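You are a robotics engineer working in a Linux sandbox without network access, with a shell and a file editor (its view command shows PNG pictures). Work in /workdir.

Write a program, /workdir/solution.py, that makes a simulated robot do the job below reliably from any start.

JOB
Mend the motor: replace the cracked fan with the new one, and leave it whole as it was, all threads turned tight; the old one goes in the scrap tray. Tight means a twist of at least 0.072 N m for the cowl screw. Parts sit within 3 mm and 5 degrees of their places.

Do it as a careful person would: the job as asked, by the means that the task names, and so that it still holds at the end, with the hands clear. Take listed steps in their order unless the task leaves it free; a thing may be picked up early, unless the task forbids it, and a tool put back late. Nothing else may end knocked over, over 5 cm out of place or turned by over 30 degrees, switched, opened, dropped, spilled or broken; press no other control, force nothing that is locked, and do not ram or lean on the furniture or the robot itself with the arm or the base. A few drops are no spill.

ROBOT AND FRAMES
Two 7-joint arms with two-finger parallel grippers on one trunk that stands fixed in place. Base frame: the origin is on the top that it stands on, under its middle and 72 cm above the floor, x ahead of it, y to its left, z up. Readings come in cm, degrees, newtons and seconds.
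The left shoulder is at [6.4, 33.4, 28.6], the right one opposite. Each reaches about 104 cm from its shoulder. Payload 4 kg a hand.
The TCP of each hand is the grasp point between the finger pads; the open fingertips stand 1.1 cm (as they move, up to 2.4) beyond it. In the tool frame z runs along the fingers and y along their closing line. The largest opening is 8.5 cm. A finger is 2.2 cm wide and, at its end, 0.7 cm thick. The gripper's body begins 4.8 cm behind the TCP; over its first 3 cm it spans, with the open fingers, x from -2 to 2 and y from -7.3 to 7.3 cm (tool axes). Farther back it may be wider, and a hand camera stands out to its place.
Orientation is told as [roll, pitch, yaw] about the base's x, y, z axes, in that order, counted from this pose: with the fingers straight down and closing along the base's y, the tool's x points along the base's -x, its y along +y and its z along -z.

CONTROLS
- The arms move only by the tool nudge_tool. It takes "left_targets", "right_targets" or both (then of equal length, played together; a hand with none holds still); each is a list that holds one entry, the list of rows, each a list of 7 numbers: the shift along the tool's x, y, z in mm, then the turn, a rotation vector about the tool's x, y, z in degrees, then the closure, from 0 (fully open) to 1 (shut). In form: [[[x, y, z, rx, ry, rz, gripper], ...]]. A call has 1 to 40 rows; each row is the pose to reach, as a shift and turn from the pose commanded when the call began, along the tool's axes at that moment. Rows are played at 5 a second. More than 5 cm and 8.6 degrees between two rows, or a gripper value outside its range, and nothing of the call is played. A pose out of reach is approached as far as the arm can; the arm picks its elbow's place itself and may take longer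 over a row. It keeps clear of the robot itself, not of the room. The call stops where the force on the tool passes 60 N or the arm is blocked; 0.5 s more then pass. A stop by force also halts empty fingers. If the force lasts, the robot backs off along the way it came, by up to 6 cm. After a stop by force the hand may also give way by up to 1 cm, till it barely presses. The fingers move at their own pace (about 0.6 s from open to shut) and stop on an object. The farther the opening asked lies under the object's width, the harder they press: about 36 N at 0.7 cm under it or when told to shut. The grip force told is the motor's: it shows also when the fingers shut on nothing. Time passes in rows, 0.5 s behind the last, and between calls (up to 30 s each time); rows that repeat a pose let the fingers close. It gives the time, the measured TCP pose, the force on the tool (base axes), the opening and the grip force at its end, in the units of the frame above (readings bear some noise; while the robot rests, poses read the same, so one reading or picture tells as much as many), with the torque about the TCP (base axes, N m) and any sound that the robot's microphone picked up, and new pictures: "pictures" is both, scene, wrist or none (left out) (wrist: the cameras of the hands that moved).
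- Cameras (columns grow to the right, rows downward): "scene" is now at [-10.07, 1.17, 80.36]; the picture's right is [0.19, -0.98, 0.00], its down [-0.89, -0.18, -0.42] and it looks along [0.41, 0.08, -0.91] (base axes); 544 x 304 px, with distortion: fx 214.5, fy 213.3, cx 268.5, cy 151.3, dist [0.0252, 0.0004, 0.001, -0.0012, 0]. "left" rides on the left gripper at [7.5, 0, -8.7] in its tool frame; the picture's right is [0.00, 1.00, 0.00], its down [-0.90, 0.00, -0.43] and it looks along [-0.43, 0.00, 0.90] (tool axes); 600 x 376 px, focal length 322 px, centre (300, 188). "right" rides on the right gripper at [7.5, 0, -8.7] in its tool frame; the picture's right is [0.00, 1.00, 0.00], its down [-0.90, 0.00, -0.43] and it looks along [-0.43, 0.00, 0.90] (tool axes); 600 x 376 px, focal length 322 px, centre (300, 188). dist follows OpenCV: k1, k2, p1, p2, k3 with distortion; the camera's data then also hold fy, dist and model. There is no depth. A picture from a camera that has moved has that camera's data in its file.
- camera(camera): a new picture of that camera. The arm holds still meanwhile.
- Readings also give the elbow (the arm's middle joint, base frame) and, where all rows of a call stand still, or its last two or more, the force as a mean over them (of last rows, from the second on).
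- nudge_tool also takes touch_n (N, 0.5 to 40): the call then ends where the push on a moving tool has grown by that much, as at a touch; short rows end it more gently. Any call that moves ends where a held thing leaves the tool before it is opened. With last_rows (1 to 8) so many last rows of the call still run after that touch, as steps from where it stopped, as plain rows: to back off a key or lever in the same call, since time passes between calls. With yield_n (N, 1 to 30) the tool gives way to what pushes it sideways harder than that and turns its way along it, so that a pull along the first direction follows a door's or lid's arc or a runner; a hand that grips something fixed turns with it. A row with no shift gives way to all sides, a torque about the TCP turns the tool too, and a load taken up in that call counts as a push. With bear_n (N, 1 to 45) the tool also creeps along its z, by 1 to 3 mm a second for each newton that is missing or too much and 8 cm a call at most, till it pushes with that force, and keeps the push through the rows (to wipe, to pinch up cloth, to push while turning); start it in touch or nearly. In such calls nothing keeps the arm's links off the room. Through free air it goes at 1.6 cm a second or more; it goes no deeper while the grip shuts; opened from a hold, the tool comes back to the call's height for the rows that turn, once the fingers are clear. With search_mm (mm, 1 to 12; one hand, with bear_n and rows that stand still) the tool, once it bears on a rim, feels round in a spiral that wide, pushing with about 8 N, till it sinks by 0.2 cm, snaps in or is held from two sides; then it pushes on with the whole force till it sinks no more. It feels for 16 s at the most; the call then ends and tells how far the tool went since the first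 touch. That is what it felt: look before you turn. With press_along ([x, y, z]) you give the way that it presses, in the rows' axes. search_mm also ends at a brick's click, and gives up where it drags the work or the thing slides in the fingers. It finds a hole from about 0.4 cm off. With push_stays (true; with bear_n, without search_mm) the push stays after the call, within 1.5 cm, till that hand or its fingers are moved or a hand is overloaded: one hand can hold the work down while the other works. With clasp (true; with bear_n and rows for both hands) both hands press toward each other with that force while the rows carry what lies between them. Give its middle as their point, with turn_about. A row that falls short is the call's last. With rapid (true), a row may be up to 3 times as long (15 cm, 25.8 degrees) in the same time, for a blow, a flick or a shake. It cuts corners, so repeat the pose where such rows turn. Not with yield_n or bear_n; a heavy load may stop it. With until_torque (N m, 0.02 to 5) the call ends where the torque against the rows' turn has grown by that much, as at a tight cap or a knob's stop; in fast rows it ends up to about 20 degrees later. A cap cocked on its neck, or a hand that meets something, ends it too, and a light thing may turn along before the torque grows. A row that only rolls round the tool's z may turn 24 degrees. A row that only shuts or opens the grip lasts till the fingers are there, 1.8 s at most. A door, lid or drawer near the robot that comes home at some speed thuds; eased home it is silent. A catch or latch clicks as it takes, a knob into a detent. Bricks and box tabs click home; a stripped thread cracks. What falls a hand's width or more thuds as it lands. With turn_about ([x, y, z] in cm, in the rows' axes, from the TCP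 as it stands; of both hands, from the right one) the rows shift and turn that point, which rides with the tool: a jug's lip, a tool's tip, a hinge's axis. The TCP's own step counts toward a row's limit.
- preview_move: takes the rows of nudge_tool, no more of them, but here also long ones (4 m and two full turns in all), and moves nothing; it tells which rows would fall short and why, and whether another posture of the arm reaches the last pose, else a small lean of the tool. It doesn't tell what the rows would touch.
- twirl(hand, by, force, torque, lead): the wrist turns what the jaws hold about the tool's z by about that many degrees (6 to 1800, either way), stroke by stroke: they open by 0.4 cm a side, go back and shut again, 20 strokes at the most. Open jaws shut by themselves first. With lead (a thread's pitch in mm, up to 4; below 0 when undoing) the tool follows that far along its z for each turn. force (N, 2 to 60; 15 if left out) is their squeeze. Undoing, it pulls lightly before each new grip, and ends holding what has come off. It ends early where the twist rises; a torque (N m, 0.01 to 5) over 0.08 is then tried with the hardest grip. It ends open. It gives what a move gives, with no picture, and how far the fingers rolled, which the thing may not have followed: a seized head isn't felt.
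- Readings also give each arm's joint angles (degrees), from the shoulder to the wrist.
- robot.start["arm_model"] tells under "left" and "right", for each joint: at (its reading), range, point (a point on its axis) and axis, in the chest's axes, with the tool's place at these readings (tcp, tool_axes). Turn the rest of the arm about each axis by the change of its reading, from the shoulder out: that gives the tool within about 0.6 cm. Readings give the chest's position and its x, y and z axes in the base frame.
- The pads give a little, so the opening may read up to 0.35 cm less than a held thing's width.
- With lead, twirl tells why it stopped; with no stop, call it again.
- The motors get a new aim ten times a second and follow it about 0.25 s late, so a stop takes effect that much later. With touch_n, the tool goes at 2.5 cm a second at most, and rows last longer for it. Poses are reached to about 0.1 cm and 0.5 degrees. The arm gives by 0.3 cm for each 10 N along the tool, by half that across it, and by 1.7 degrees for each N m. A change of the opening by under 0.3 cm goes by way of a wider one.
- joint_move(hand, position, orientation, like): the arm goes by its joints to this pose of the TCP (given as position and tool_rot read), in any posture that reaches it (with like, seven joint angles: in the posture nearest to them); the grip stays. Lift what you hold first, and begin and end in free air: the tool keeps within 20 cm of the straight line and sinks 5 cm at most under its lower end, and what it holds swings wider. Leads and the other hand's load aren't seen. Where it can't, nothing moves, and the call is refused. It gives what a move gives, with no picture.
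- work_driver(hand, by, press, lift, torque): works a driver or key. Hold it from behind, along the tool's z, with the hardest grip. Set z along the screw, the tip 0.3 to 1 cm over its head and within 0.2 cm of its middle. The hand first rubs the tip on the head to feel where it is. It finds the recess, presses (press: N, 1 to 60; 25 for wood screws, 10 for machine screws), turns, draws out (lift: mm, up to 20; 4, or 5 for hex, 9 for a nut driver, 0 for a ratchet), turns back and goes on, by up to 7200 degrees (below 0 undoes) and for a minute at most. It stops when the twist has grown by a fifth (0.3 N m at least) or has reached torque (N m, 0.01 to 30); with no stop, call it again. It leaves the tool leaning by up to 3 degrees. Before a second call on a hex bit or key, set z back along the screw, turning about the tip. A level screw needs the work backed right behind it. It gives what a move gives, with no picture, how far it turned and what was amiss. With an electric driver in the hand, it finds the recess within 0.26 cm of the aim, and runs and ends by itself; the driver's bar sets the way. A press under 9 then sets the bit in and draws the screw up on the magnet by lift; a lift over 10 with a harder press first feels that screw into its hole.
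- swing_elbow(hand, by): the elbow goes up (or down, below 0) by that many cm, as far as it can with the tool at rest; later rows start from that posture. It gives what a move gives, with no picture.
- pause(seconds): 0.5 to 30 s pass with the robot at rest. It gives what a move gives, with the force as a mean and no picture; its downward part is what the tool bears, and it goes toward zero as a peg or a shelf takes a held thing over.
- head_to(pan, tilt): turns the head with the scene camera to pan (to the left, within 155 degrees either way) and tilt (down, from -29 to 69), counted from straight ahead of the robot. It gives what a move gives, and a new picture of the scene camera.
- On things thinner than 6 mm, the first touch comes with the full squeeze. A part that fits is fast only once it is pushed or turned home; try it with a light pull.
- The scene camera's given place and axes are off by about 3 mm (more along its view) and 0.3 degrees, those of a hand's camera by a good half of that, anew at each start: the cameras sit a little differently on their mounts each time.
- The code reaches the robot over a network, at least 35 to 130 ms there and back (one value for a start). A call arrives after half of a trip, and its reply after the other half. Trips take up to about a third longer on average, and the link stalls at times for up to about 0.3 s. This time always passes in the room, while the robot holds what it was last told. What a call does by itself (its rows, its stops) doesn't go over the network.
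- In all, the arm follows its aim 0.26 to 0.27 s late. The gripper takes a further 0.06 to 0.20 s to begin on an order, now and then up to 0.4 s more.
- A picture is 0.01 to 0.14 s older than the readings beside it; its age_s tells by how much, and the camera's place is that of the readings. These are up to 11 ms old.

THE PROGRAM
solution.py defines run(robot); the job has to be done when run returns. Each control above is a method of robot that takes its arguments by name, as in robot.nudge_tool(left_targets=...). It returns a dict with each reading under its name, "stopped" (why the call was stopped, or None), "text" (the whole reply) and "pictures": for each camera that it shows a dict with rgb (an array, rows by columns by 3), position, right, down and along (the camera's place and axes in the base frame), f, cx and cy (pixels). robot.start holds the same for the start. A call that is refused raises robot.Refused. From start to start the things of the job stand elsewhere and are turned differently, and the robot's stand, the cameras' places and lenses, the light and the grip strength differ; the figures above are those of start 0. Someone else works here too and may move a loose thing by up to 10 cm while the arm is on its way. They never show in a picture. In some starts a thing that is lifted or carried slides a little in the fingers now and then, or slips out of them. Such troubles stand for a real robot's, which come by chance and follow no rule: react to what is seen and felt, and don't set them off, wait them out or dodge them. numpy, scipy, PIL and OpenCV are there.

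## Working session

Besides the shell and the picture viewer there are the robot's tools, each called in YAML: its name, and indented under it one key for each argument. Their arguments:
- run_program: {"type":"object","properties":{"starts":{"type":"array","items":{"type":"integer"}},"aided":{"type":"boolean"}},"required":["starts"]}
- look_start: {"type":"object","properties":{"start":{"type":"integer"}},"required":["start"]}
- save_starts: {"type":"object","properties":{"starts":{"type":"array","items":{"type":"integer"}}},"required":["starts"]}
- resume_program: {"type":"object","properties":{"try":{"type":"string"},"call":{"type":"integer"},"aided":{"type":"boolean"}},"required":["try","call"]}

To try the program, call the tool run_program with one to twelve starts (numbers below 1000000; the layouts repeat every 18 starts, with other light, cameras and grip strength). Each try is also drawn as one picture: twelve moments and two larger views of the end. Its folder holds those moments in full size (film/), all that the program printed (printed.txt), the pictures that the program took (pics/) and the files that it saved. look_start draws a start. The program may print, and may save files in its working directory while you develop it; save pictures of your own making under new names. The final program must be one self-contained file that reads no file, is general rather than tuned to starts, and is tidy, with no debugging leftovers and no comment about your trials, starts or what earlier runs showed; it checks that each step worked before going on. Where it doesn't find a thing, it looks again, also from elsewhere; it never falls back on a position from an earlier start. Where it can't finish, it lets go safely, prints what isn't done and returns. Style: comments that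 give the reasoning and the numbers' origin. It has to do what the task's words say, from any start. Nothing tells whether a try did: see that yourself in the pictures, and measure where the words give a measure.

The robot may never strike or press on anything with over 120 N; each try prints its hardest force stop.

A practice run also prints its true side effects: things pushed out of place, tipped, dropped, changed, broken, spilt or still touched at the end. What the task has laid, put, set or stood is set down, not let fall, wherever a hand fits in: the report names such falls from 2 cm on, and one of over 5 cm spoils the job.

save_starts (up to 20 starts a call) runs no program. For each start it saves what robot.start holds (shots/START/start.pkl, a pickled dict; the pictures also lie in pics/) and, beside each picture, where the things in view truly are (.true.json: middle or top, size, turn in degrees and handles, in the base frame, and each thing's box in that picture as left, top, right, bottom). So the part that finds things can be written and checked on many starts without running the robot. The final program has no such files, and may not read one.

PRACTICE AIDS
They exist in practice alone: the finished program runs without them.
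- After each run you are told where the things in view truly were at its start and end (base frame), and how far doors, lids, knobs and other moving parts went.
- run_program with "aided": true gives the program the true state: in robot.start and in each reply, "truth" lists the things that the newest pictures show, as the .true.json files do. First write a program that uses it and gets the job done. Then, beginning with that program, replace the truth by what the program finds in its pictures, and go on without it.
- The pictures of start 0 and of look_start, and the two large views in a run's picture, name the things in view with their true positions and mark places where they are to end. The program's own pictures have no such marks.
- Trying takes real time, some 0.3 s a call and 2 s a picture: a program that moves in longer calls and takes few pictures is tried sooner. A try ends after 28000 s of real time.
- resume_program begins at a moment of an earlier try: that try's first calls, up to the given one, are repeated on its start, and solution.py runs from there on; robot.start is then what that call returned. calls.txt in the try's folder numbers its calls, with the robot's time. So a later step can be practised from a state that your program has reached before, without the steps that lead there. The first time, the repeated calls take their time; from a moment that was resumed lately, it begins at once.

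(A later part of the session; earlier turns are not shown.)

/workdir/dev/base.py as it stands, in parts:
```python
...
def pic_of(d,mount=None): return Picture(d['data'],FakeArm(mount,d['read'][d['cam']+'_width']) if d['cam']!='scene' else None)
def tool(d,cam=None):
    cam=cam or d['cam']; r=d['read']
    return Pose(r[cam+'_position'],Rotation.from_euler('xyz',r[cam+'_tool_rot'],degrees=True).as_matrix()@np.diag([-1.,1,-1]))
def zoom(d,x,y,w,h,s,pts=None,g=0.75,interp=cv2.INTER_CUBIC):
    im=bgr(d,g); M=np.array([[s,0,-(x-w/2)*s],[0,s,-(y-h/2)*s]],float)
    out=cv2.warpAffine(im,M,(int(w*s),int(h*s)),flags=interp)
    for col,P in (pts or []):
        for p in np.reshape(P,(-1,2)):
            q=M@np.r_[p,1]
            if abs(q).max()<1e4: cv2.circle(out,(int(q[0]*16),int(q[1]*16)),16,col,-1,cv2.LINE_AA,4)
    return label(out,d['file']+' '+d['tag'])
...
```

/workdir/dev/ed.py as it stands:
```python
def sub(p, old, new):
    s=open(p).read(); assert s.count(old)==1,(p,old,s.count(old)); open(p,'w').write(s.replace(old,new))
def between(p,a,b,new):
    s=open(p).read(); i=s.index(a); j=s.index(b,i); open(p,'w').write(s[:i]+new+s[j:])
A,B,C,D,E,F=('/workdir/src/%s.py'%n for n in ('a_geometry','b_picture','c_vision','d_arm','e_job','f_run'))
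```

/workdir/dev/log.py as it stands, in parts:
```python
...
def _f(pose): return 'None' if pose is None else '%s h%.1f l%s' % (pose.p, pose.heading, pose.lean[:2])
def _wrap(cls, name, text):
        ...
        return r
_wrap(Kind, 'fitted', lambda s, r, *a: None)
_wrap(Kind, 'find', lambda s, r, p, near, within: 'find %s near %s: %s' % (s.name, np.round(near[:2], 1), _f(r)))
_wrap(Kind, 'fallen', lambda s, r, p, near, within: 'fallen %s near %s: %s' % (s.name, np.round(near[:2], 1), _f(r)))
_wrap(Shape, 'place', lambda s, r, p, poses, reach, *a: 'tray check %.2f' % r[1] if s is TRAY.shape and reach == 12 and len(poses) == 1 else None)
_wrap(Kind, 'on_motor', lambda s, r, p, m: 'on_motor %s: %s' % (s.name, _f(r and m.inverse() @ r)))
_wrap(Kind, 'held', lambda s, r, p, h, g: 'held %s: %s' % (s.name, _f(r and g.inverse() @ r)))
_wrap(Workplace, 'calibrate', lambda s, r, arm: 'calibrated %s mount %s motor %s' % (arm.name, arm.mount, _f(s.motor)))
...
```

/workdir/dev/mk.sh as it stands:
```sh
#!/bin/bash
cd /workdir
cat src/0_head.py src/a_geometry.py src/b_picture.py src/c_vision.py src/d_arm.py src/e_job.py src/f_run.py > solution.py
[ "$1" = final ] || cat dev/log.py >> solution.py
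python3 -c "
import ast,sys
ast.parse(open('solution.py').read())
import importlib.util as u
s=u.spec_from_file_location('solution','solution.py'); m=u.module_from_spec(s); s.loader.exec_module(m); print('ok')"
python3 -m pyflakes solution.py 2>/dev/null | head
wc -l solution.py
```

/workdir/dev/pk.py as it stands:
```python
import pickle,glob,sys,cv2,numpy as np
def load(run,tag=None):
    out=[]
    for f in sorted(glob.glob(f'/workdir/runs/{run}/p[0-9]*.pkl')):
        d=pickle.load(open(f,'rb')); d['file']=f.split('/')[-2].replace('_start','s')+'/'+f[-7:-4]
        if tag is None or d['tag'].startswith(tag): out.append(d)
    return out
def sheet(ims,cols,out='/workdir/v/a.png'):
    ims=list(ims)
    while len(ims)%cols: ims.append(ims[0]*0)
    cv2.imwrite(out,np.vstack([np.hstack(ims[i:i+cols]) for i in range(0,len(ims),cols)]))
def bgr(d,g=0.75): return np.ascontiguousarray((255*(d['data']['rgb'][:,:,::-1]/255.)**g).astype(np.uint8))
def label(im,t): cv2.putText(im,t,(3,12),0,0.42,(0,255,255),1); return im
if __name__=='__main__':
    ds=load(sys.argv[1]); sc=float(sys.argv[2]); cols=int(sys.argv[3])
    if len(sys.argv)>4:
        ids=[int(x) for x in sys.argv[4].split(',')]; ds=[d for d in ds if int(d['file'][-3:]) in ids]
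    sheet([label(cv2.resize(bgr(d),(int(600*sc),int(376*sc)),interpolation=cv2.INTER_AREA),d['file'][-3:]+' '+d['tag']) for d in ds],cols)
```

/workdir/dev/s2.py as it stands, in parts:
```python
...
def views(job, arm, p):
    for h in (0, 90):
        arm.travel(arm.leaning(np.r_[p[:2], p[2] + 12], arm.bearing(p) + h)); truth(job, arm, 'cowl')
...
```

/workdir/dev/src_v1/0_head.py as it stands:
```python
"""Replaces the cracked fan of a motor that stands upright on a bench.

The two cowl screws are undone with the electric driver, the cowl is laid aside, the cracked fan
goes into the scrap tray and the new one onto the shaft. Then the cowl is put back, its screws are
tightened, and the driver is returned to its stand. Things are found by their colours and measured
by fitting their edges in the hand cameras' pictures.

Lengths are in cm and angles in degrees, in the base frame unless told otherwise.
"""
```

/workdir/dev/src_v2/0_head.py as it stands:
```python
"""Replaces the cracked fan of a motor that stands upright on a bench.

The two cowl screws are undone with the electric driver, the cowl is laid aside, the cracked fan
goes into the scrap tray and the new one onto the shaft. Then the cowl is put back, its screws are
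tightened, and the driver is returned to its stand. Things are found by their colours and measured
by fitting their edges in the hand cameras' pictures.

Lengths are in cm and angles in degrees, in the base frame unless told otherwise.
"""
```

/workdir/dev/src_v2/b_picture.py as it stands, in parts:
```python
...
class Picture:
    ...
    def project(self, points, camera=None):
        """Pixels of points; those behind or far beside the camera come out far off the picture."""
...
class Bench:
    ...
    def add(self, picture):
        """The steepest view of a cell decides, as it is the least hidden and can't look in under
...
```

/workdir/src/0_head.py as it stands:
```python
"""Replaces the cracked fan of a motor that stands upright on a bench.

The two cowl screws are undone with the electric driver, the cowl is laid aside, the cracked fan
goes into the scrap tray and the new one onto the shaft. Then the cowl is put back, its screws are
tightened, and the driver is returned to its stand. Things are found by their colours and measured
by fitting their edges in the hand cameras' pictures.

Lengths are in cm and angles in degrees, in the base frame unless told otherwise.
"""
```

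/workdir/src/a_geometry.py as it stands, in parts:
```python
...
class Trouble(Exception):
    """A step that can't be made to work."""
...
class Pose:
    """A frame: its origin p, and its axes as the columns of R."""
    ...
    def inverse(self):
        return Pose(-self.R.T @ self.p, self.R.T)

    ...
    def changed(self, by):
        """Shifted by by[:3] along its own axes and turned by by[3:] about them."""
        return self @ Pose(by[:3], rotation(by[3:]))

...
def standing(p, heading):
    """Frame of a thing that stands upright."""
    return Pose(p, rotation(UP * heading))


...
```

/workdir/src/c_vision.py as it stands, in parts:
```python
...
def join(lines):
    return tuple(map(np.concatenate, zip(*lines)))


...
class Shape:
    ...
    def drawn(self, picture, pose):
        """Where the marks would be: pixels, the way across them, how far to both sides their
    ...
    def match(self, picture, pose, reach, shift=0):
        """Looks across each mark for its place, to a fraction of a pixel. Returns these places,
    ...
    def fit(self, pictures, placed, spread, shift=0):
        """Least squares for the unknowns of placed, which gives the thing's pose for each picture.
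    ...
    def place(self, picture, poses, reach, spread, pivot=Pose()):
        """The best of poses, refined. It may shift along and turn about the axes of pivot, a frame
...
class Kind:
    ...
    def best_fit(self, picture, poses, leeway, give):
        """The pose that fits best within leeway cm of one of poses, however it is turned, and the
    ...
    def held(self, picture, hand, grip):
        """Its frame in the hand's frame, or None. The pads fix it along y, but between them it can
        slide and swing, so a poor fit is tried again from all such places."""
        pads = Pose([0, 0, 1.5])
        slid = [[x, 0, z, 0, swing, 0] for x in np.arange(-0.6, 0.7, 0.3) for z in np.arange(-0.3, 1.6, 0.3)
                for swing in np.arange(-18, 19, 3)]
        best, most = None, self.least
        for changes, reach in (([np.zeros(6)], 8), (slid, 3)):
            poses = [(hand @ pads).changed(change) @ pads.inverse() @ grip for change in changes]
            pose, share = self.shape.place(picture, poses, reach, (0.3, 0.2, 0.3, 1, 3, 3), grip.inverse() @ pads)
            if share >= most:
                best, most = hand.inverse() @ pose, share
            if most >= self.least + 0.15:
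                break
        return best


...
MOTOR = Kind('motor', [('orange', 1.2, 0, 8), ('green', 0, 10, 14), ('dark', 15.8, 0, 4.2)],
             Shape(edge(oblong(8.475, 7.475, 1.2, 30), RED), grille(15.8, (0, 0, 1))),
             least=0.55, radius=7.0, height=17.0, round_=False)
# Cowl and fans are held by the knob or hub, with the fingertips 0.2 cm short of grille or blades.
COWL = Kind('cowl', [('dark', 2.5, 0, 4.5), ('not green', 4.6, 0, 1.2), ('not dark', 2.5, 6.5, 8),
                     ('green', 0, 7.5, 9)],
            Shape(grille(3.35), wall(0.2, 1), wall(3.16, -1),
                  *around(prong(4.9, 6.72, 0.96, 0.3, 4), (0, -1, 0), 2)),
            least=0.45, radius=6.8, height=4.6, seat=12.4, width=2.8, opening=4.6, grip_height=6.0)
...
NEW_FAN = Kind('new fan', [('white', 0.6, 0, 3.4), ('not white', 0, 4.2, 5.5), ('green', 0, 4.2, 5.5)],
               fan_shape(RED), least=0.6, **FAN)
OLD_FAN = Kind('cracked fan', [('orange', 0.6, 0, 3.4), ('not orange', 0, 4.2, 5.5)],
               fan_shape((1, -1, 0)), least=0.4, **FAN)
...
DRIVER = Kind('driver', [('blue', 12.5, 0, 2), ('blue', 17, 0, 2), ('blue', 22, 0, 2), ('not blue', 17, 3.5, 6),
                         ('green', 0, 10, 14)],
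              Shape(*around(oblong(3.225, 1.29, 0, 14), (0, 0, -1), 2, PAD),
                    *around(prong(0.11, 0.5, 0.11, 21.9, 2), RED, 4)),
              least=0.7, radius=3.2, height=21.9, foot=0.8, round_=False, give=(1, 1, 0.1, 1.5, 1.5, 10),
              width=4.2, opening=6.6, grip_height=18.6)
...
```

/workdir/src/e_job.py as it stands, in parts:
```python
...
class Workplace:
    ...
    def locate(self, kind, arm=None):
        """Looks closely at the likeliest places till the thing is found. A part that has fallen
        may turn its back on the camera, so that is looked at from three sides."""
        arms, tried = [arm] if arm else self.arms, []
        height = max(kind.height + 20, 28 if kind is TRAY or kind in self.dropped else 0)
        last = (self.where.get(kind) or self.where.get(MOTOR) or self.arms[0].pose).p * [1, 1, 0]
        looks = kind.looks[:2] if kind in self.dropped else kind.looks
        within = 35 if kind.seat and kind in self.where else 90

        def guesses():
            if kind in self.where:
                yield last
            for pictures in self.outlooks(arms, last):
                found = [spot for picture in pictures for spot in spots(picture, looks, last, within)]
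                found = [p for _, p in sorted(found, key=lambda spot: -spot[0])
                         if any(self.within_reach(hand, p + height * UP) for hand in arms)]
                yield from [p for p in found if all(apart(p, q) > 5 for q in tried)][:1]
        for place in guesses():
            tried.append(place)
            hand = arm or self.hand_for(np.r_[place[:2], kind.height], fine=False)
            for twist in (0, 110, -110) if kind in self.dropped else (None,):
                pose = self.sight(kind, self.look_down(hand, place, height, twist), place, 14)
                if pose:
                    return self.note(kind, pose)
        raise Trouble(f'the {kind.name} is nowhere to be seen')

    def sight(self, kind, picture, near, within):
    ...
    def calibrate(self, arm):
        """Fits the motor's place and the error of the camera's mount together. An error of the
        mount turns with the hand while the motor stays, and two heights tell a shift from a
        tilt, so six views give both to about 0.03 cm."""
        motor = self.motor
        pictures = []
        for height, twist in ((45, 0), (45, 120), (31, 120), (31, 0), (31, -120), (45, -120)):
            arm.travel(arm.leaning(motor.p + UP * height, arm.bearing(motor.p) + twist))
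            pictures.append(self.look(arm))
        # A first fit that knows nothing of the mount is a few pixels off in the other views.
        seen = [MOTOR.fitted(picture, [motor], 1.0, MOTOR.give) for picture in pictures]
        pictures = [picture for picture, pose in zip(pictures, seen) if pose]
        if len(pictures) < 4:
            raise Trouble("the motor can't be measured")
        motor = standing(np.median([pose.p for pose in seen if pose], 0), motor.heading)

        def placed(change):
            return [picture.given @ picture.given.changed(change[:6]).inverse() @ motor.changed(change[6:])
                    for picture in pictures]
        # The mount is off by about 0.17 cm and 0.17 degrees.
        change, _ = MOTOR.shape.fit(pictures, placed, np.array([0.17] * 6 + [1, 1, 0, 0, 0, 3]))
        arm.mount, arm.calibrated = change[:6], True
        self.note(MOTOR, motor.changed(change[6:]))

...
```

```bash
cd /workdir; python3 dev/odd.py 042; head -40 runs/042_start61/log.txt | cut -c1-170; python3 dev/pk.py 042_start61 0.6 4 1,2,3,4,5,6,7,8,9,10,11,12
```

```text
start55 | 3s str | 22l held cracked fan [0.03, -0.02, 0.03] [0.42, -0.52, 2.6] | 27l stop: stopped in row 5 (left hand): it sank and bears again, or is held from two sides; the comm [26.26 44.45 16.51] [0.1 0.6 1.2] | 27l bear 6.0 x5 tip [-0.01 -0.07 13.05] | 38l bear 6.0 x5 tip [-5.87  0.03 13.6 ]
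start56 | 3s str | 23r held cracked fan: None (1.9s)
start57 | 27l stop: stopped in row 5 (left hand): it sank and bears again, or is held from two sides; the comm [26.17 44.69 16.7 ] [-1.  -1.3  1.1] | 27l bear 6.0 x5 tip [ 0.05  0.01 13.06] | 38l bear 6.0 x5 tip [-5.82 -0.02 13.69]
start58 | 3s str | 22l str | 37l str | 43l str
start59 | 42l bear 3.0 x5 tip [-26.91  -7.06   0.75]
start60 | 3s str | 15l bear 3.0 x5 tip [-27.09  -7.12   0.66] | 27l held new fan [-0.0, -0.04, -0.44] [-0.08, 0.29, 0.2] | 27l stop: stopped in row 5 (left hand): it sank and bears again, or is held from two sides; the comm [26.19 44.61 17.01] [-1.2  0.9  0.3] | 27l bear 6.0 x5 tip [ 0.02  0.04 12.92] | 37l bear 6.0 x5 tip [ 5.66  0.04 13.55] | 38l bear 6.0 x5 tip [-5.93  0.05 13.6 ]
start61 | 3s str | 10l Trying again, as the motor can't be measured. | 22r Stopped: the motor can't be measured. Not done: find the motor, the dr
start62 | 3s str | 23r held cracked fan: None (2.1s) | 27l held new fan [-0.01, -0.02, -0.36] [-0.13, -0.15, 0.8]
start63 | 3s str | 15l bear 3.0 x5 tip [-26.98  -7.     0.79] | 38l bear 6.0 x5 tip [-5.89  0.06 13.7 ]
start64 | 3s str | 22l str | 23l held cracked fan [-0.13, -0.02, 0.11] [-0.71, 0.19, 3.4] | 28l str | 42l bear 3.0 x5 tip [27.06  6.96  0.81]
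start65 | 3s str | 29l held new fan: None (1.9s) | 29l bear 6.0 x5 tip [-0.11  0.18 13.04] | 34l str | 40l bear 6.0 x5 tip [-5.71 -0.01 13.68]
start66 | 3s str
== survey
  1   2s s look_round<survey
  2   4s s look_round<survey
  3   6s s look_round<survey
    straightened left [-10.   9.   3.  80.  -0.  92.   0.]
  4  26s l look_down<locate<survey [35.6 11.  36.8] q [ 19   9 -21  86   3  86  -3]
    find motor near [35.5 11. ]: [37.63 11.95  0.  ] h45.2 l[0. 0.] (5.6s)
  5  33s l calibrate<survey [37.8 12.4 45.3] q [ 18  10 -19  69   3 101  -2]
  6  38s l calibrate<survey [37.1 11.6 44.9] q [  30    9   -6   70    1  100 -122]
  7  40s l calibrate<survey [37.7 11.9 31. ] q [  29   11   -6   94    1   76 -121]
  8  45s l calibrate<survey [37.6 12.  31. ] q [ 14  12 -24  94   5  76  -6]
  9  50s l calibrate<survey [37.7 11.8 31. ] q [ -1  15 -44  93  10  76 110]
 10  52s l calibrate<survey [37.6 11.9 45.1] q [  2  14 -44  68  10 102 110]
Trying again, as the motor can't be measured.
 11  66s s look_round<survey
 12  68s s look_round<survey
 13  70s s look_round<survey
 14  75s l look_down<locate<survey [37.7 12.  36.8] q [ 13  11 -25  84   5  86  -4]
    find motor near [37.6 11.9]: [37.67 12.04  0.  ] h45.1 l[0. 0.] (5.1s)
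 15  82s l calibrate<survey [37.8 12.2 45.1] q [ 14  11 -25  69   5 101  -5]
 16  87s l calibrate<survey [37.5 11.9 44.9] q [  26   10  -10   70    2  101 -122]
 17  89s l calibrate<survey [37.6 12.2 31.1] q [  25   11   -9   94    2   76 -121]
 18  94s l calibrate<survey [37.7 11.9 31. ] q [ 11  13 -28  93   6  76  -6]
 19  98s l calibrate<survey [37.8 12.2 31. ] q [ -6  16 -50  93  13  76 107]
 20 100s l calibrate<survey [37.6 11.9 45.1] q [ -2  15 -51  68  12 102 108]
Traceback (most recent call last):
  File "solution.py", line 1578, in persist
    try: return _persist(self, step)
                ~~~~~~~~^^^^^^^^^^^^
  File "solution.py", line 1475, in persist
    return step()
  File "solution.py", line 1244, in survey
    self.calibrate(self.hand_for(self.motor.p + UP * 17, driver + UP * 19))
    ~~~~~~~~~~~~~~^^^^^^^^^^^^^^^^^^^^^^^^^^^^^^^^^^^^^^^^^^^^^^^^^^^^^^^^^
  File "solution.py", line 1530, in outer
    r = inner(self, *a, **k)
  File "solution.py", line 1036, in calibrate
    raise Trouble("the motor can't be measured")
<run_path>.Trouble: the motor can't be measured
```

View /workdir/v/a.png

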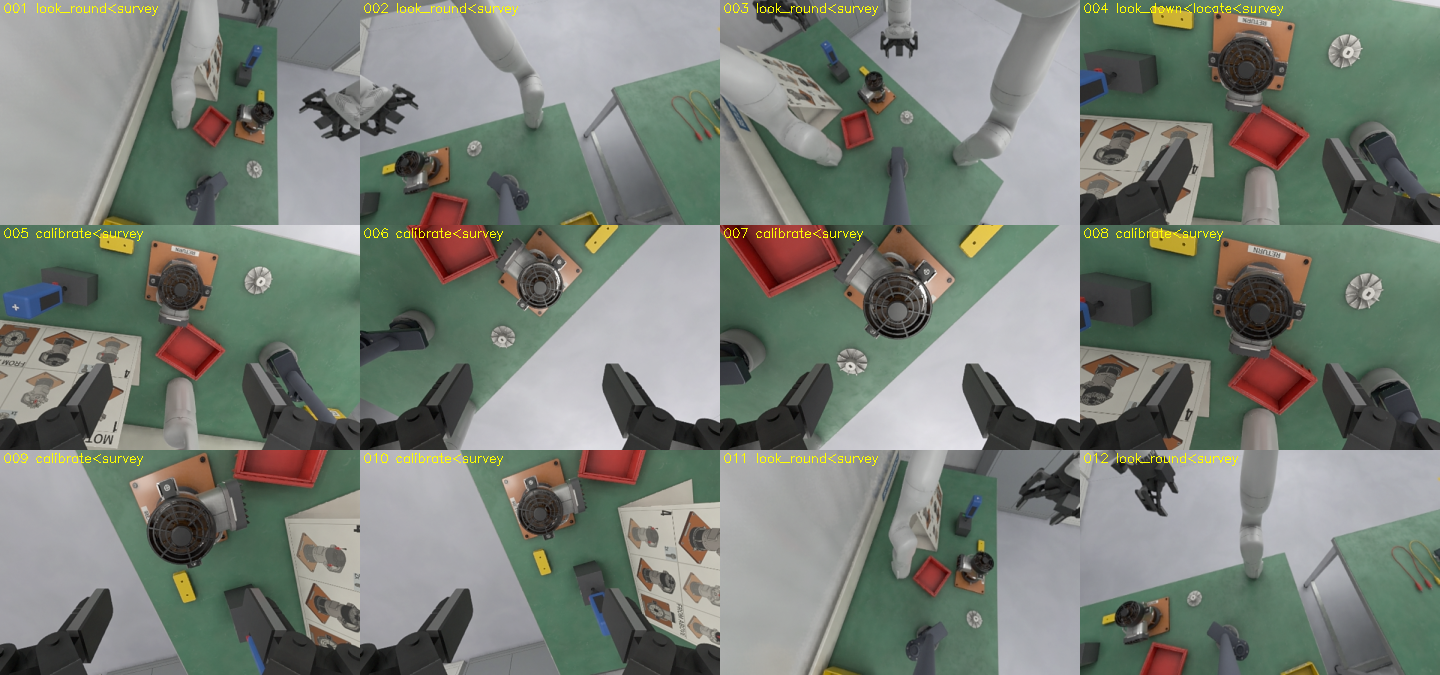

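```bash
cd /workdir/dev; cat > t25.py <<'EOF'
from base import *
ims=[]
for d in load('042_start61')[4:10]:
    pic=pic_of(d); m=Pose(*d['where']['motor'])
    pose,share=MOTOR.best_fit(pic,[m],1.0,MOTOR.give)
    places,across,w=MOTOR.shape.match(pic,pose,2.0); px,_,_,shown=MOTOR.shape.drawn(pic,pose)
    print(d['file'],pose.p,pose.heading,share,'plate',(w[:120]>.4).sum(),shown[:120].sum(),'grille',(w[120:]>.4).sum(),shown[120:].sum(), pic.level)
    c=pic.project(m([0,0,10]))
    ims.append(zoom(d,c[0],c[1],240,220,2,[((0,255,0),px[w>.4]),((0,0,255),px[shown&(w<=.4)])]))
sheet(ims,3)
EOF
python3 t25.py
```

```text
042s61/005 [37.668 12.068  0.   ] 45.11404246905584 0.6949152542372882 plate 93 120 grille 71 116 98.57962
042s61/006 [37.349 12.008  0.   ] 45.07310742486883 0.7711864406779662 plate 96 120 grille 86 116 92.99276
042s61/007 [37.285 12.057  0.   ] 44.88748131768039 0.45454545454545453 plate 41 115 grille 64 116 100.24843
042s61/008 [37.673 12.028  0.   ] 45.10650825418784 0.4957627118644068 plate 59 120 grille 59 116 87.0386
042s61/009 [37.499 11.807  0.   ] 45.39868742010955 0.4765957446808511 plate 50 119 grille 61 116 87.279236
042s61/010 [37.552 11.763  0.   ] 45.10163088747268 0.7415254237288136 plate 96 120 grille 79 116 89.550735
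```

View /workdir/v/a.png

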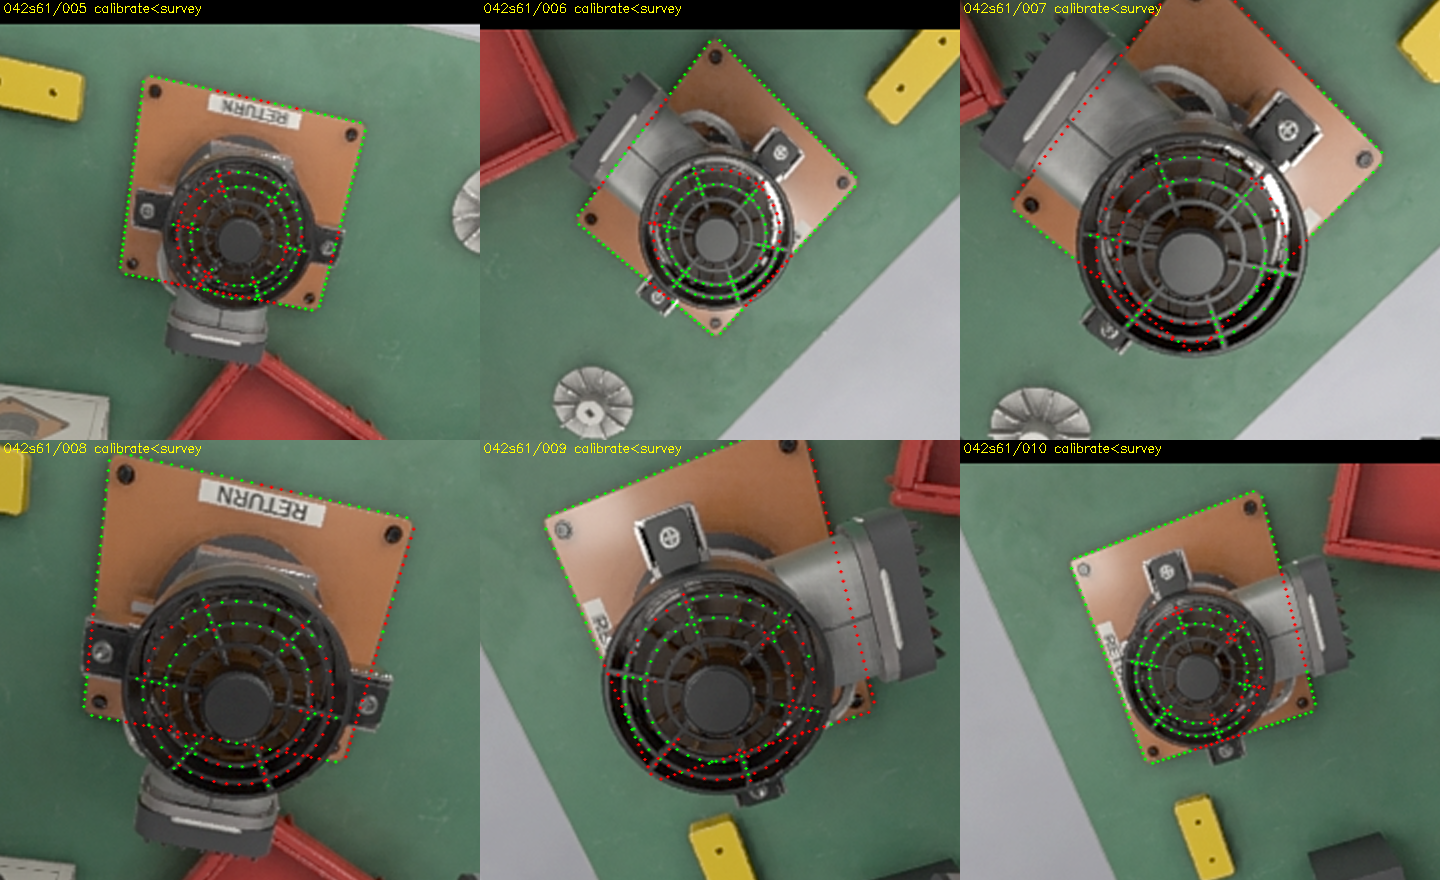

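```bash
cd /workdir/dev; cat > t26.py <<'EOF'
from base import *
import multiprocessing as mp
def one(run):
    ds=[d for d in load(run) if d['tag'].startswith('calibrate')][:6]
    if len(ds)<6: return None
    pics=[pic_of(d) for d in ds]; m=Pose(*ds[0]['where']['motor'])
    fits=[MOTOR.best_fit(p,[m],1.0,MOTOR.give) for p in pics]
    motor=standing(np.median([f[0].p for f in fits],0),m.heading)
    def placed(change): return [p.given@p.given.changed(change[:6]).inverse()@motor.changed(change[6:]) for p in pics]
    ch,share=MOTOR.shape.fit(pics,placed,np.array([0.17]*6+[1,1,0,0,0,3]))
    def placed2(change): return placed(ch+change)
    ch2,share2=MOTOR.shape.fit(pics,placed2,np.array([0.17]*6+[1,1,0,0,0,3]))
    return '%-12s %s joint %.2f mount %s | again %.2f %s'%(run,np.round([f[1] for f in fits],2),share,ch[:6].round(2),share2,np.abs(ch2).max().round(3))
runs=sorted(os.path.basename(f) for r in ('027','031','042') for f in glob.glob(f'/workdir/runs/{r}_start*'))
with mp.Pool(2) as p:
    for r in p.map(one,runs): print(r)
EOF
OMP_NUM_THREADS=1 python3 t26.py
```

```text
027_start31  [0.79 0.77 0.69 0.64 0.74 0.78] joint 0.75 mount [-0.08  0.15 -0.23 -0.05  0.09 -0.04] | again 0.76 0.085
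027_start32  [0.75 0.74 0.69 0.68 0.72 0.76] joint 0.73 mount [-0.05 -0.11 -0.07 -0.12  0.18  0.14] | again 0.73 0.042
027_start33  [0.76 0.81 0.75 0.72 0.76 0.81] joint 0.76 mount [-0.07 -0.18 -0.01 -0.11 -0.13  0.13] | again 0.76 0.163
027_start34  [0.72 0.69 0.57 0.55 0.6  0.74] joint 0.71 mount [ 0.09  0.19  0.45 -0.    0.03 -0.01] | again 0.71 0.01
027_start35  [0.78 0.76 0.74 0.68 0.75 0.75] joint 0.75 mount [-0.03 -0.03 -0.14 -0.09  0.   -0.06] | again 0.75 0.058
027_start37  [0.73 0.78 0.64 0.69 0.68 0.78] joint 0.75 mount [ 0.03 -0.07  0.15 -0.21  0.19  0.05] | again 0.74 0.031
027_start38  [0.76 0.75 0.71 0.76 0.64 0.72] joint 0.74 mount [ 0.01 -0.09  0.15 -0.04  0.09  0.06] | again 0.73 0.022
027_start39  [0.75 0.77 0.72 0.71 0.71 0.76] joint 0.72 mount [ 0.02  0.11  0.12 -0.12 -0.06  0.17] | again 0.72 0.182
027_start40  [0.74 0.75 0.73 0.71 0.77 0.75] joint 0.73 mount [-0.03 -0.15 -0.08 -0.14  0.09  0.02] | again 0.73 0.023
027_start41  [0.74 0.75 0.57 0.7  0.67 0.74] joint 0.72 mount [ 0.28 -0.08  0.22  0.03  0.13  0.05] | again 0.72 0.025
027_start42  [0.74 0.75 0.64 0.68 0.68 0.73] joint 0.74 mount [ 0.07 -0.01  0.17 -0.03  0.14  0.18] | again 0.74 0.111
027_start43  [0.72 0.75 0.56 0.63 0.59 0.74] joint 0.73 mount [ 0.    0.04  0.32 -0.17 -0.04 -0.06] | again 0.73 0.035
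031_start42  [0.75 0.78 0.64 0.61 0.66 0.75] joint 0.73 mount [ 0.06 -0.01  0.18 -0.04  0.17  0.14] | again 0.73 0.058
031_start43  [0.75 0.75 0.57 0.68 0.59 0.74] joint 0.73 mount [-0.02  0.05  0.32 -0.14 -0.   -0.07] | again 0.73 0.063
031_start44  [0.77 0.74 0.73 0.73 0.75 0.73] joint 0.74 mount [-0.03 -0.17 -0.02 -0.08  0.06  0.  ] | again 0.74 0.027
031_start45  [0.72 0.75 0.62 0.62 0.65 0.79] joint 0.72 mount [ 0.17  0.03  0.22 -0.22  0.04 -0.04] | again 0.72 0.028
031_start46  [0.65 0.58 0.47 0.58 0.5  0.74] joint 0.67 mount [ 0.    0.23 -0.25 -0.16  0.02  0.08] | again 0.67 0.063
031_start47  [0.72 0.73 0.72 0.65 0.75 0.78] joint 0.73 mount [-0.06 -0.15  0.17 -0.01 -0.05 -0.09] | again 0.73 0.06
031_start48  [0.75 0.74 0.75 0.69 0.72 0.76] joint 0.74 mount [ 0.06  0.2   0.19 -0.2   0.02  0.12] | again 0.74 0.102
031_start49  [0.77 0.79 0.71 0.7  0.71 0.78] joint 0.74 mount [ 0.07 -0.05 -0.1  -0.1   0.22  0.17] | again 0.74 0.075
031_start50  [0.78 0.77 0.77 0.67 0.77 0.76] joint 0.77 mount [-0.16  0.02 -0.17 -0.06  0.03  0.04] | again 0.77 0.006
031_start51  [0.73 0.72 0.65 0.64 0.65 0.75] joint 0.73 mount [-0.13 -0.   -0.06 -0.35  0.29  0.19] | again 0.73 0.028
031_start52  [0.75 0.76 0.73 0.71 0.7  0.76] joint 0.73 mount [ 0.02 -0.01  0.05  0.07  0.1   0.02] | again 0.73 0.024
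031_start53  [0.72 0.78 0.69 0.69 0.69 0.78] joint 0.72 mount [ 0.07 -0.02  0.15 -0.01  0.1   0.04] | again 0.72 0.003
042_start55  [0.7  0.69 0.64 0.64 0.68 0.75] joint 0.70 mount [ 0.06 -0.16 -0.18 -0.27  0.07  0.06] | again 0.70 0.037
042_start56  [0.78 0.76 0.73 0.74 0.75 0.73] joint 0.75 mount [-0.26 -0.02 -0.06 -0.12  0.22 -0.17] | again 0.75 0.011
042_start57  [0.79 0.8  0.73 0.71 0.72 0.79] joint 0.76 mount [-0.09 -0.1   0.11 -0.18 -0.02  0.01] | again 0.76 0.009
042_start58  [0.75 0.74 0.72 0.69 0.74 0.78] joint 0.75 mount [ 0.03 -0.16 -0.16  0.01  0.06  0.01] | again 0.75 0.008
042_start59  [0.69 0.67 0.59 0.59 0.57 0.72] joint 0.71 mount [-0.31 -0.1  -0.35 -0.13  0.18  0.03] | again 0.70 0.078
042_start60  [0.66 0.58 0.72 0.67 0.68 0.74] joint 0.68 mount [ 0.2  -0.08  0.09 -0.1   0.04  0.01] | again 0.68 0.02
042_start61  [0.69 0.77 0.45 0.5  0.48 0.74] joint 0.74 mount [ 0.15  0.16 -0.37 -0.02  0.07 -0.06] | again 0.74 0.067
042_start62  [0.71 0.75 0.71 0.63 0.61 0.68] joint 0.71 mount [-0.11 -0.09  0.13  0.04  0.22  0.12] | again 0.71 0.002
042_start63  [0.77 0.75 0.67 0.61 0.76 0.73] joint 0.74 mount [ 0.05  0.11 -0.2  -0.12 -0.23  0.05] | again 0.74 0.134
042_start64  [0.76 0.81 0.77 0.72 0.7  0.78] joint 0.75 mount [-0.02 -0.01  0.06  0.08  0.16 -0.03] | again 0.75 0.093
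042_start65  [0.76 0.7  0.58 0.66 0.7  0.77] joint 0.76 mount [ 0.15  0.14  0.32 -0.04  0.28  0.02] | again 0.75 0.082
042_start66  [0.65 0.62 0.58 0.57 0.72 0.68] joint 0.69 mount [ 0.12  0.02  0.37  0.16 -0.03  0.01] | again 0.69 0.035
```

```bash
cd /workdir; cat > dev/p.py <<'EOF'
from ed import *
between(E, "        # A first fit that knows nothing of the mount", "        def placed(change):", '''        # A first fit that knows nothing of the mount is a few pixels off in the other views.
        seen = [MOTOR.best_fit(picture, [motor], 1.0, MOTOR.give)[0].p for picture in pictures]
        motor = standing(np.median(seen, 0) * [1, 1, 0], motor.heading)

''')
sub(E, '''        change, _ = MOTOR.shape.fit(pictures, placed, np.array([0.17] * 6 + [1, 1, 0, 0, 0, 3]))
''', '''        change, share = MOTOR.shape.fit(pictures, placed, np.array([0.17] * 6 + [1, 1, 0, 0, 0, 3]))
        if share < MOTOR.least:
            raise Trouble("the motor can't be measured")
''')
sub(C, "least=0.55, radius=7.0, height=17.0, round_=False)", "least=0.55, radius=7.0, height=17.0, round_=False, give=(1, 1, 0.2, 0, 0, 10))")
L='/workdir/dev/log.py'
sub(L, "_wrap(Kind, 'fitted', lambda s, r, *a: None)\n", '''SH = []
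def _sh():
    s = ' #' + ','.join('%.2f' % x for x in SH[-3:]); SH.clear(); return s
_wrap(Kind, 'best_fit', lambda s, r, *a: SH.append(r[1]))
_wrap(Shape, 'place', lambda s, r, p, poses, reach, spread, *a: SH.append(r[1]) if tuple(spread) == (0.3, 0.2, 0.3, 1, 3, 3) else None)
_wrap(Kind, 'fitted', lambda s, r, p, poses, leeway, give: 'peg %s' % _f(r) + _sh() if s is COWL and give[3] == 3 else None)
''')
sub(L, "'find %s near %s: %s' % (s.name, np.round(near[:2], 1), _f(r)))", "'find %s near %s: %s' % (s.name, np.round(near[:2], 1), _f(r)) + _sh())")
sub(L, "'fallen %s near %s: %s' % (s.name, np.round(near[:2], 1), _f(r)))", "'fallen %s near %s: %s' % (s.name, np.round(near[:2], 1), _f(r)) + ' #%.2f' % max(SH, default=0) + _sh()[:0])")
sub(L, "_f(r and m.inverse() @ r)))", "_f(r and m.inverse() @ r)) + _sh())")
sub(L, "_f(r and g.inverse() @ r)))", "_f(r and g.inverse() @ r)) + _sh())")
EOF
python3 dev/p.py; dev/mk.sh; grep -A22 "== fit_new" runs/042_start65/log.txt | cut -c1-170;  grep -A12 "== scrap" runs/042_start56/log.txt | cut -c1-170; cd dev; cat > t27.py <<'EOF'
from base import *
K={k.name:k for k in (COWL,OLD_FAN,NEW_FAN,DRIVER)}
ims=[]
for a in sys.argv[1:]:
    run,n=a.split('/'); d=pickle.load(open('/workdir/runs/%s/p%03d.pkl'%(run,int(n)),'rb')); d['file']=a[-10:]
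    pic=pic_of(d,d['mount']); kind=K[d['load']]; g=Pose(*d['grip']); hand=tool(d)
    pose,share=kind.shape.place(pic,[hand@g],8,(0.3,0.2,0.3,1,3,3),g.inverse()@Pose([0,0,1.5]))
    _,_,w=kind.shape.match(pic,pose,2.0); px,_,_,shown=kind.shape.drawn(pic,pose)
    print(a,share,shown.sum(),((hand@g).inverse()@pose).p, d['mount'])
    c=pic.project(pose.p)
    ims.append(zoom(d,c[0],c[1],220,200,2,[((0,255,0),px[w>.4]),((0,0,255),px[shown&(w<=.4)])]))
sheet(ims,3)
EOF
python3 t27.py 042_start65/28 042_start65/29 042_start56/22 042_start56/23 042_start62/22 042_start62/23
```

```text
ok
1604 solution.py
== fit_new_fan
 25 239s l approach<grip<take<mount<fit_new_fan [28.8 -1.8  8.6] q [ 54  32  -4 110   2  38   4]
    find new fan near [28.9 -1.7]: [28.89 -1.92  0.  ] h10.3 l[0. 0.]
    shut 0.00
 26 252s l look_down<locate<grip<take<mount<fit_new_fan [28.8 -1.9 22.2] q [56 19 -2 99  1 61  0]
    find new fan near [28.9 -1.9]: [ 31.45 -10.4    0.  ] h41.5 l[0. 0.]
 27 255s l approach<grip<take<mount<fit_new_fan [ 31.5 -10.5   8.8] q [57 40 -4 92  4 48  4]
    find new fan near [ 31.5 -10.4]: [ 31.44 -10.4    0.  ] h5.8 l[0. 0.]
    shut 2.39
 28 265s l check_grip<take<mount<fit_new_fan [ 31.5 -10.4   8.6] q [57 40 -4 92  4 48  4]
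    held new fan: [ 0.13 -0.05  0.17] h0.2 l[-0.14 -0.17]
 29 270s l check_grip<bring<mount<fit_new_fan [16.2  9.6 19.2] q [ 48   3 -20 128   2  50  48]
    held new fan: None (1.9s)
    stop: stopped in row 9 (left hand): the force on the tool changed by as much as was asked; the c [16.3   9.34 17.84] [-0.4 -2.7 -1. ]
    bear 6.0 x5 tip [-0.11  0.18 13.04]
    stop: stopped in row 3 (left hand): the force on the tool changed by as much as was asked; the c [16.3   9.28 16.61] [-0.2 -0.3 -0.8]
 30 300s l mount<fit_new_fan [16.2  9.4 22.7] q [ 46   0 -21 123   0  57  50]
    on_motor new fan: [-0.   -0.01 12.95] h-0.3 l[0.89 0.04]
== refit_cowl
 31 305s l approach<grip<take<mount<refit_cowl [-7.8 23.  30.5] q [ 66 -32 -38 121 -20  86  53]
    shut 2.80
 32 314s l check_grip<take<mount<refit_cowl [-8.2 22.8 30.8] q [ 64 -30 -43 118 -18  87  50]
    held cowl: [ 0.02 -0.02 -0.08] h-0.1 l[-0.64 -0.18]
== scrap_old_fan
 21 204s r approach<grip<take<scrap_old_fan [44.5 19.2 21.6] q [ 52  53  -4  40   3  87 -10]
    on_motor cracked fan: [ 0.02 -0.   12.99] h-0.1 l[ 0.11 -0.21]
    shut 2.39
 22 213s r check_grip<take<scrap_old_fan [44.6 19.1 21.6] q [52 53 -4 40  3 87 -9]
    held cracked fan: [0.12 0.01 0.14] h-0.1 l[-0.17 -0.61]
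 23 218s r check_grip<bring<over<scrap_old_fan [12.3 13.4  9.4] q [ 74  37 -12  98   9  46 -15]
    held cracked fan: None (1.9s)
    tray check 0.48
    stop: stopped in row 8 (right hand): the force on the tool changed by as much as was asked; the  [12.3  13.46  4.04] [0.  0.6 0.7]
 24 228s r scrap_old_fan [12.2 13.5 10.1] q [ 74  37 -12  98   9  48 -15]
== fit_new_fan
 25 232s r approach<grip<take<mount<fit_new_fan [29.6 10.   8.7] q [ 53  40 -13  95  12  47  21]
042_start65/28 0.7764705882352941 85 [ 0.135 -0.055  0.168] [ 0.155  0.142  0.318 -0.038  0.283  0.017]
042_start65/29 0.5952380952380952 84 [ 0.035  0.041 -0.055] [ 0.155  0.142  0.318 -0.038  0.283  0.017]
042_start56/22 0.6410256410256411 78 [0.12  0.007 0.141] [-0.265 -0.022 -0.056 -0.116  0.222 -0.167]
042_start56/23 0.3717948717948718 78 [ 0.095 -0.036  0.011] [-0.265 -0.022 -0.056 -0.116  0.222 -0.167]
042_start62/22 0.6172839506172839 81 [ 0.007  0.093 -0.021] [0. 0. 0. 0. 0. 0.]
042_start62/23 0.35294117647058826 85 [-0.074  0.011 -0.303] [0. 0. 0. 0. 0. 0.]
```

View /workdir/v/a.png

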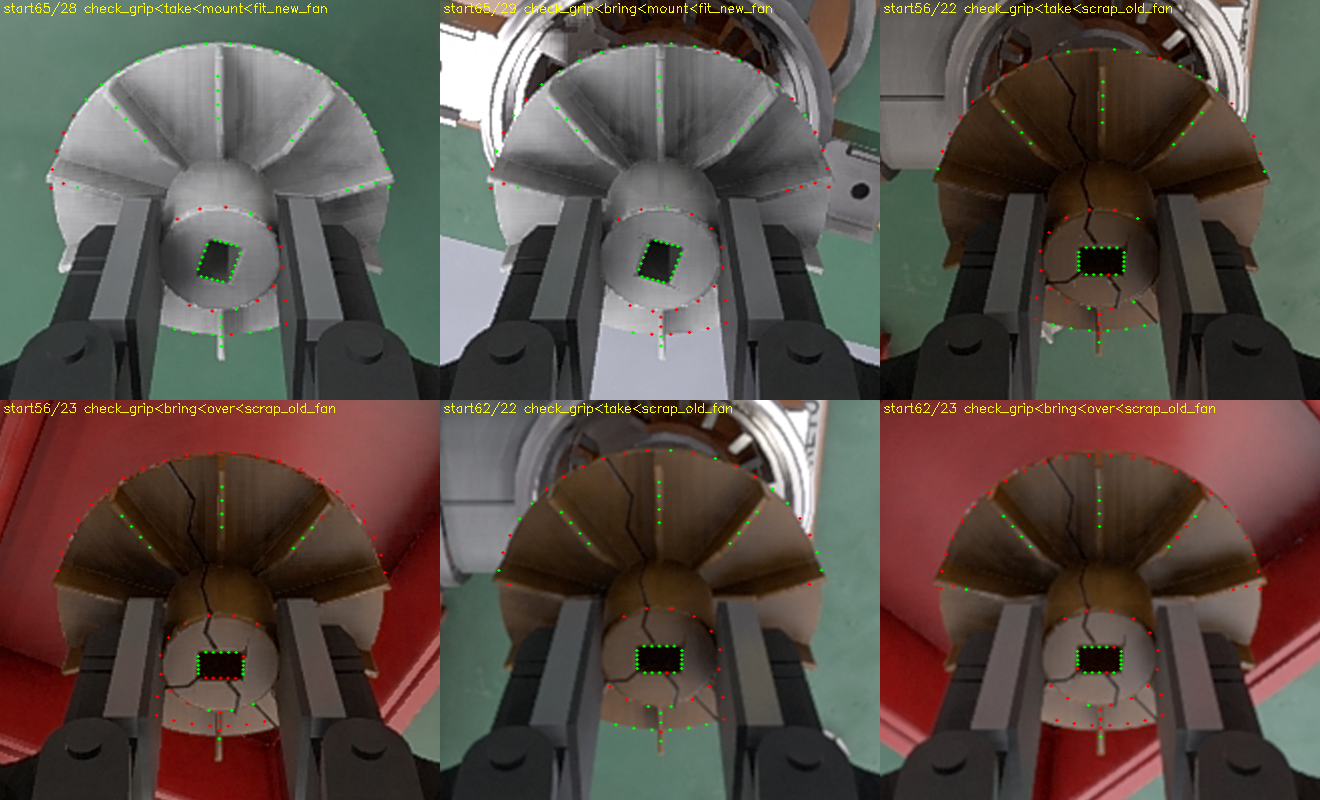

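```bash
cd /workdir; cat > dev/p.py <<'EOF'
from ed import *
sub(C, "        best, most = None, self.least\n", "        best, most = None, 0.8 * self.least     # its outline may not show against what is behind it\n")
sub(E, '''        raise Trouble(f'the {kind.name} is nowhere to be seen')
''', '''        if not kind.seat or kind in self.dropped:
            raise Trouble(f'the {kind.name} is nowhere to be seen')
        self.dropped.add(kind)      # it may have been knocked over
        return self.locate(kind, arm)
''')
EOF
python3 dev/p.py; dev/mk.sh
```

```text
ok
1607 solution.py
```

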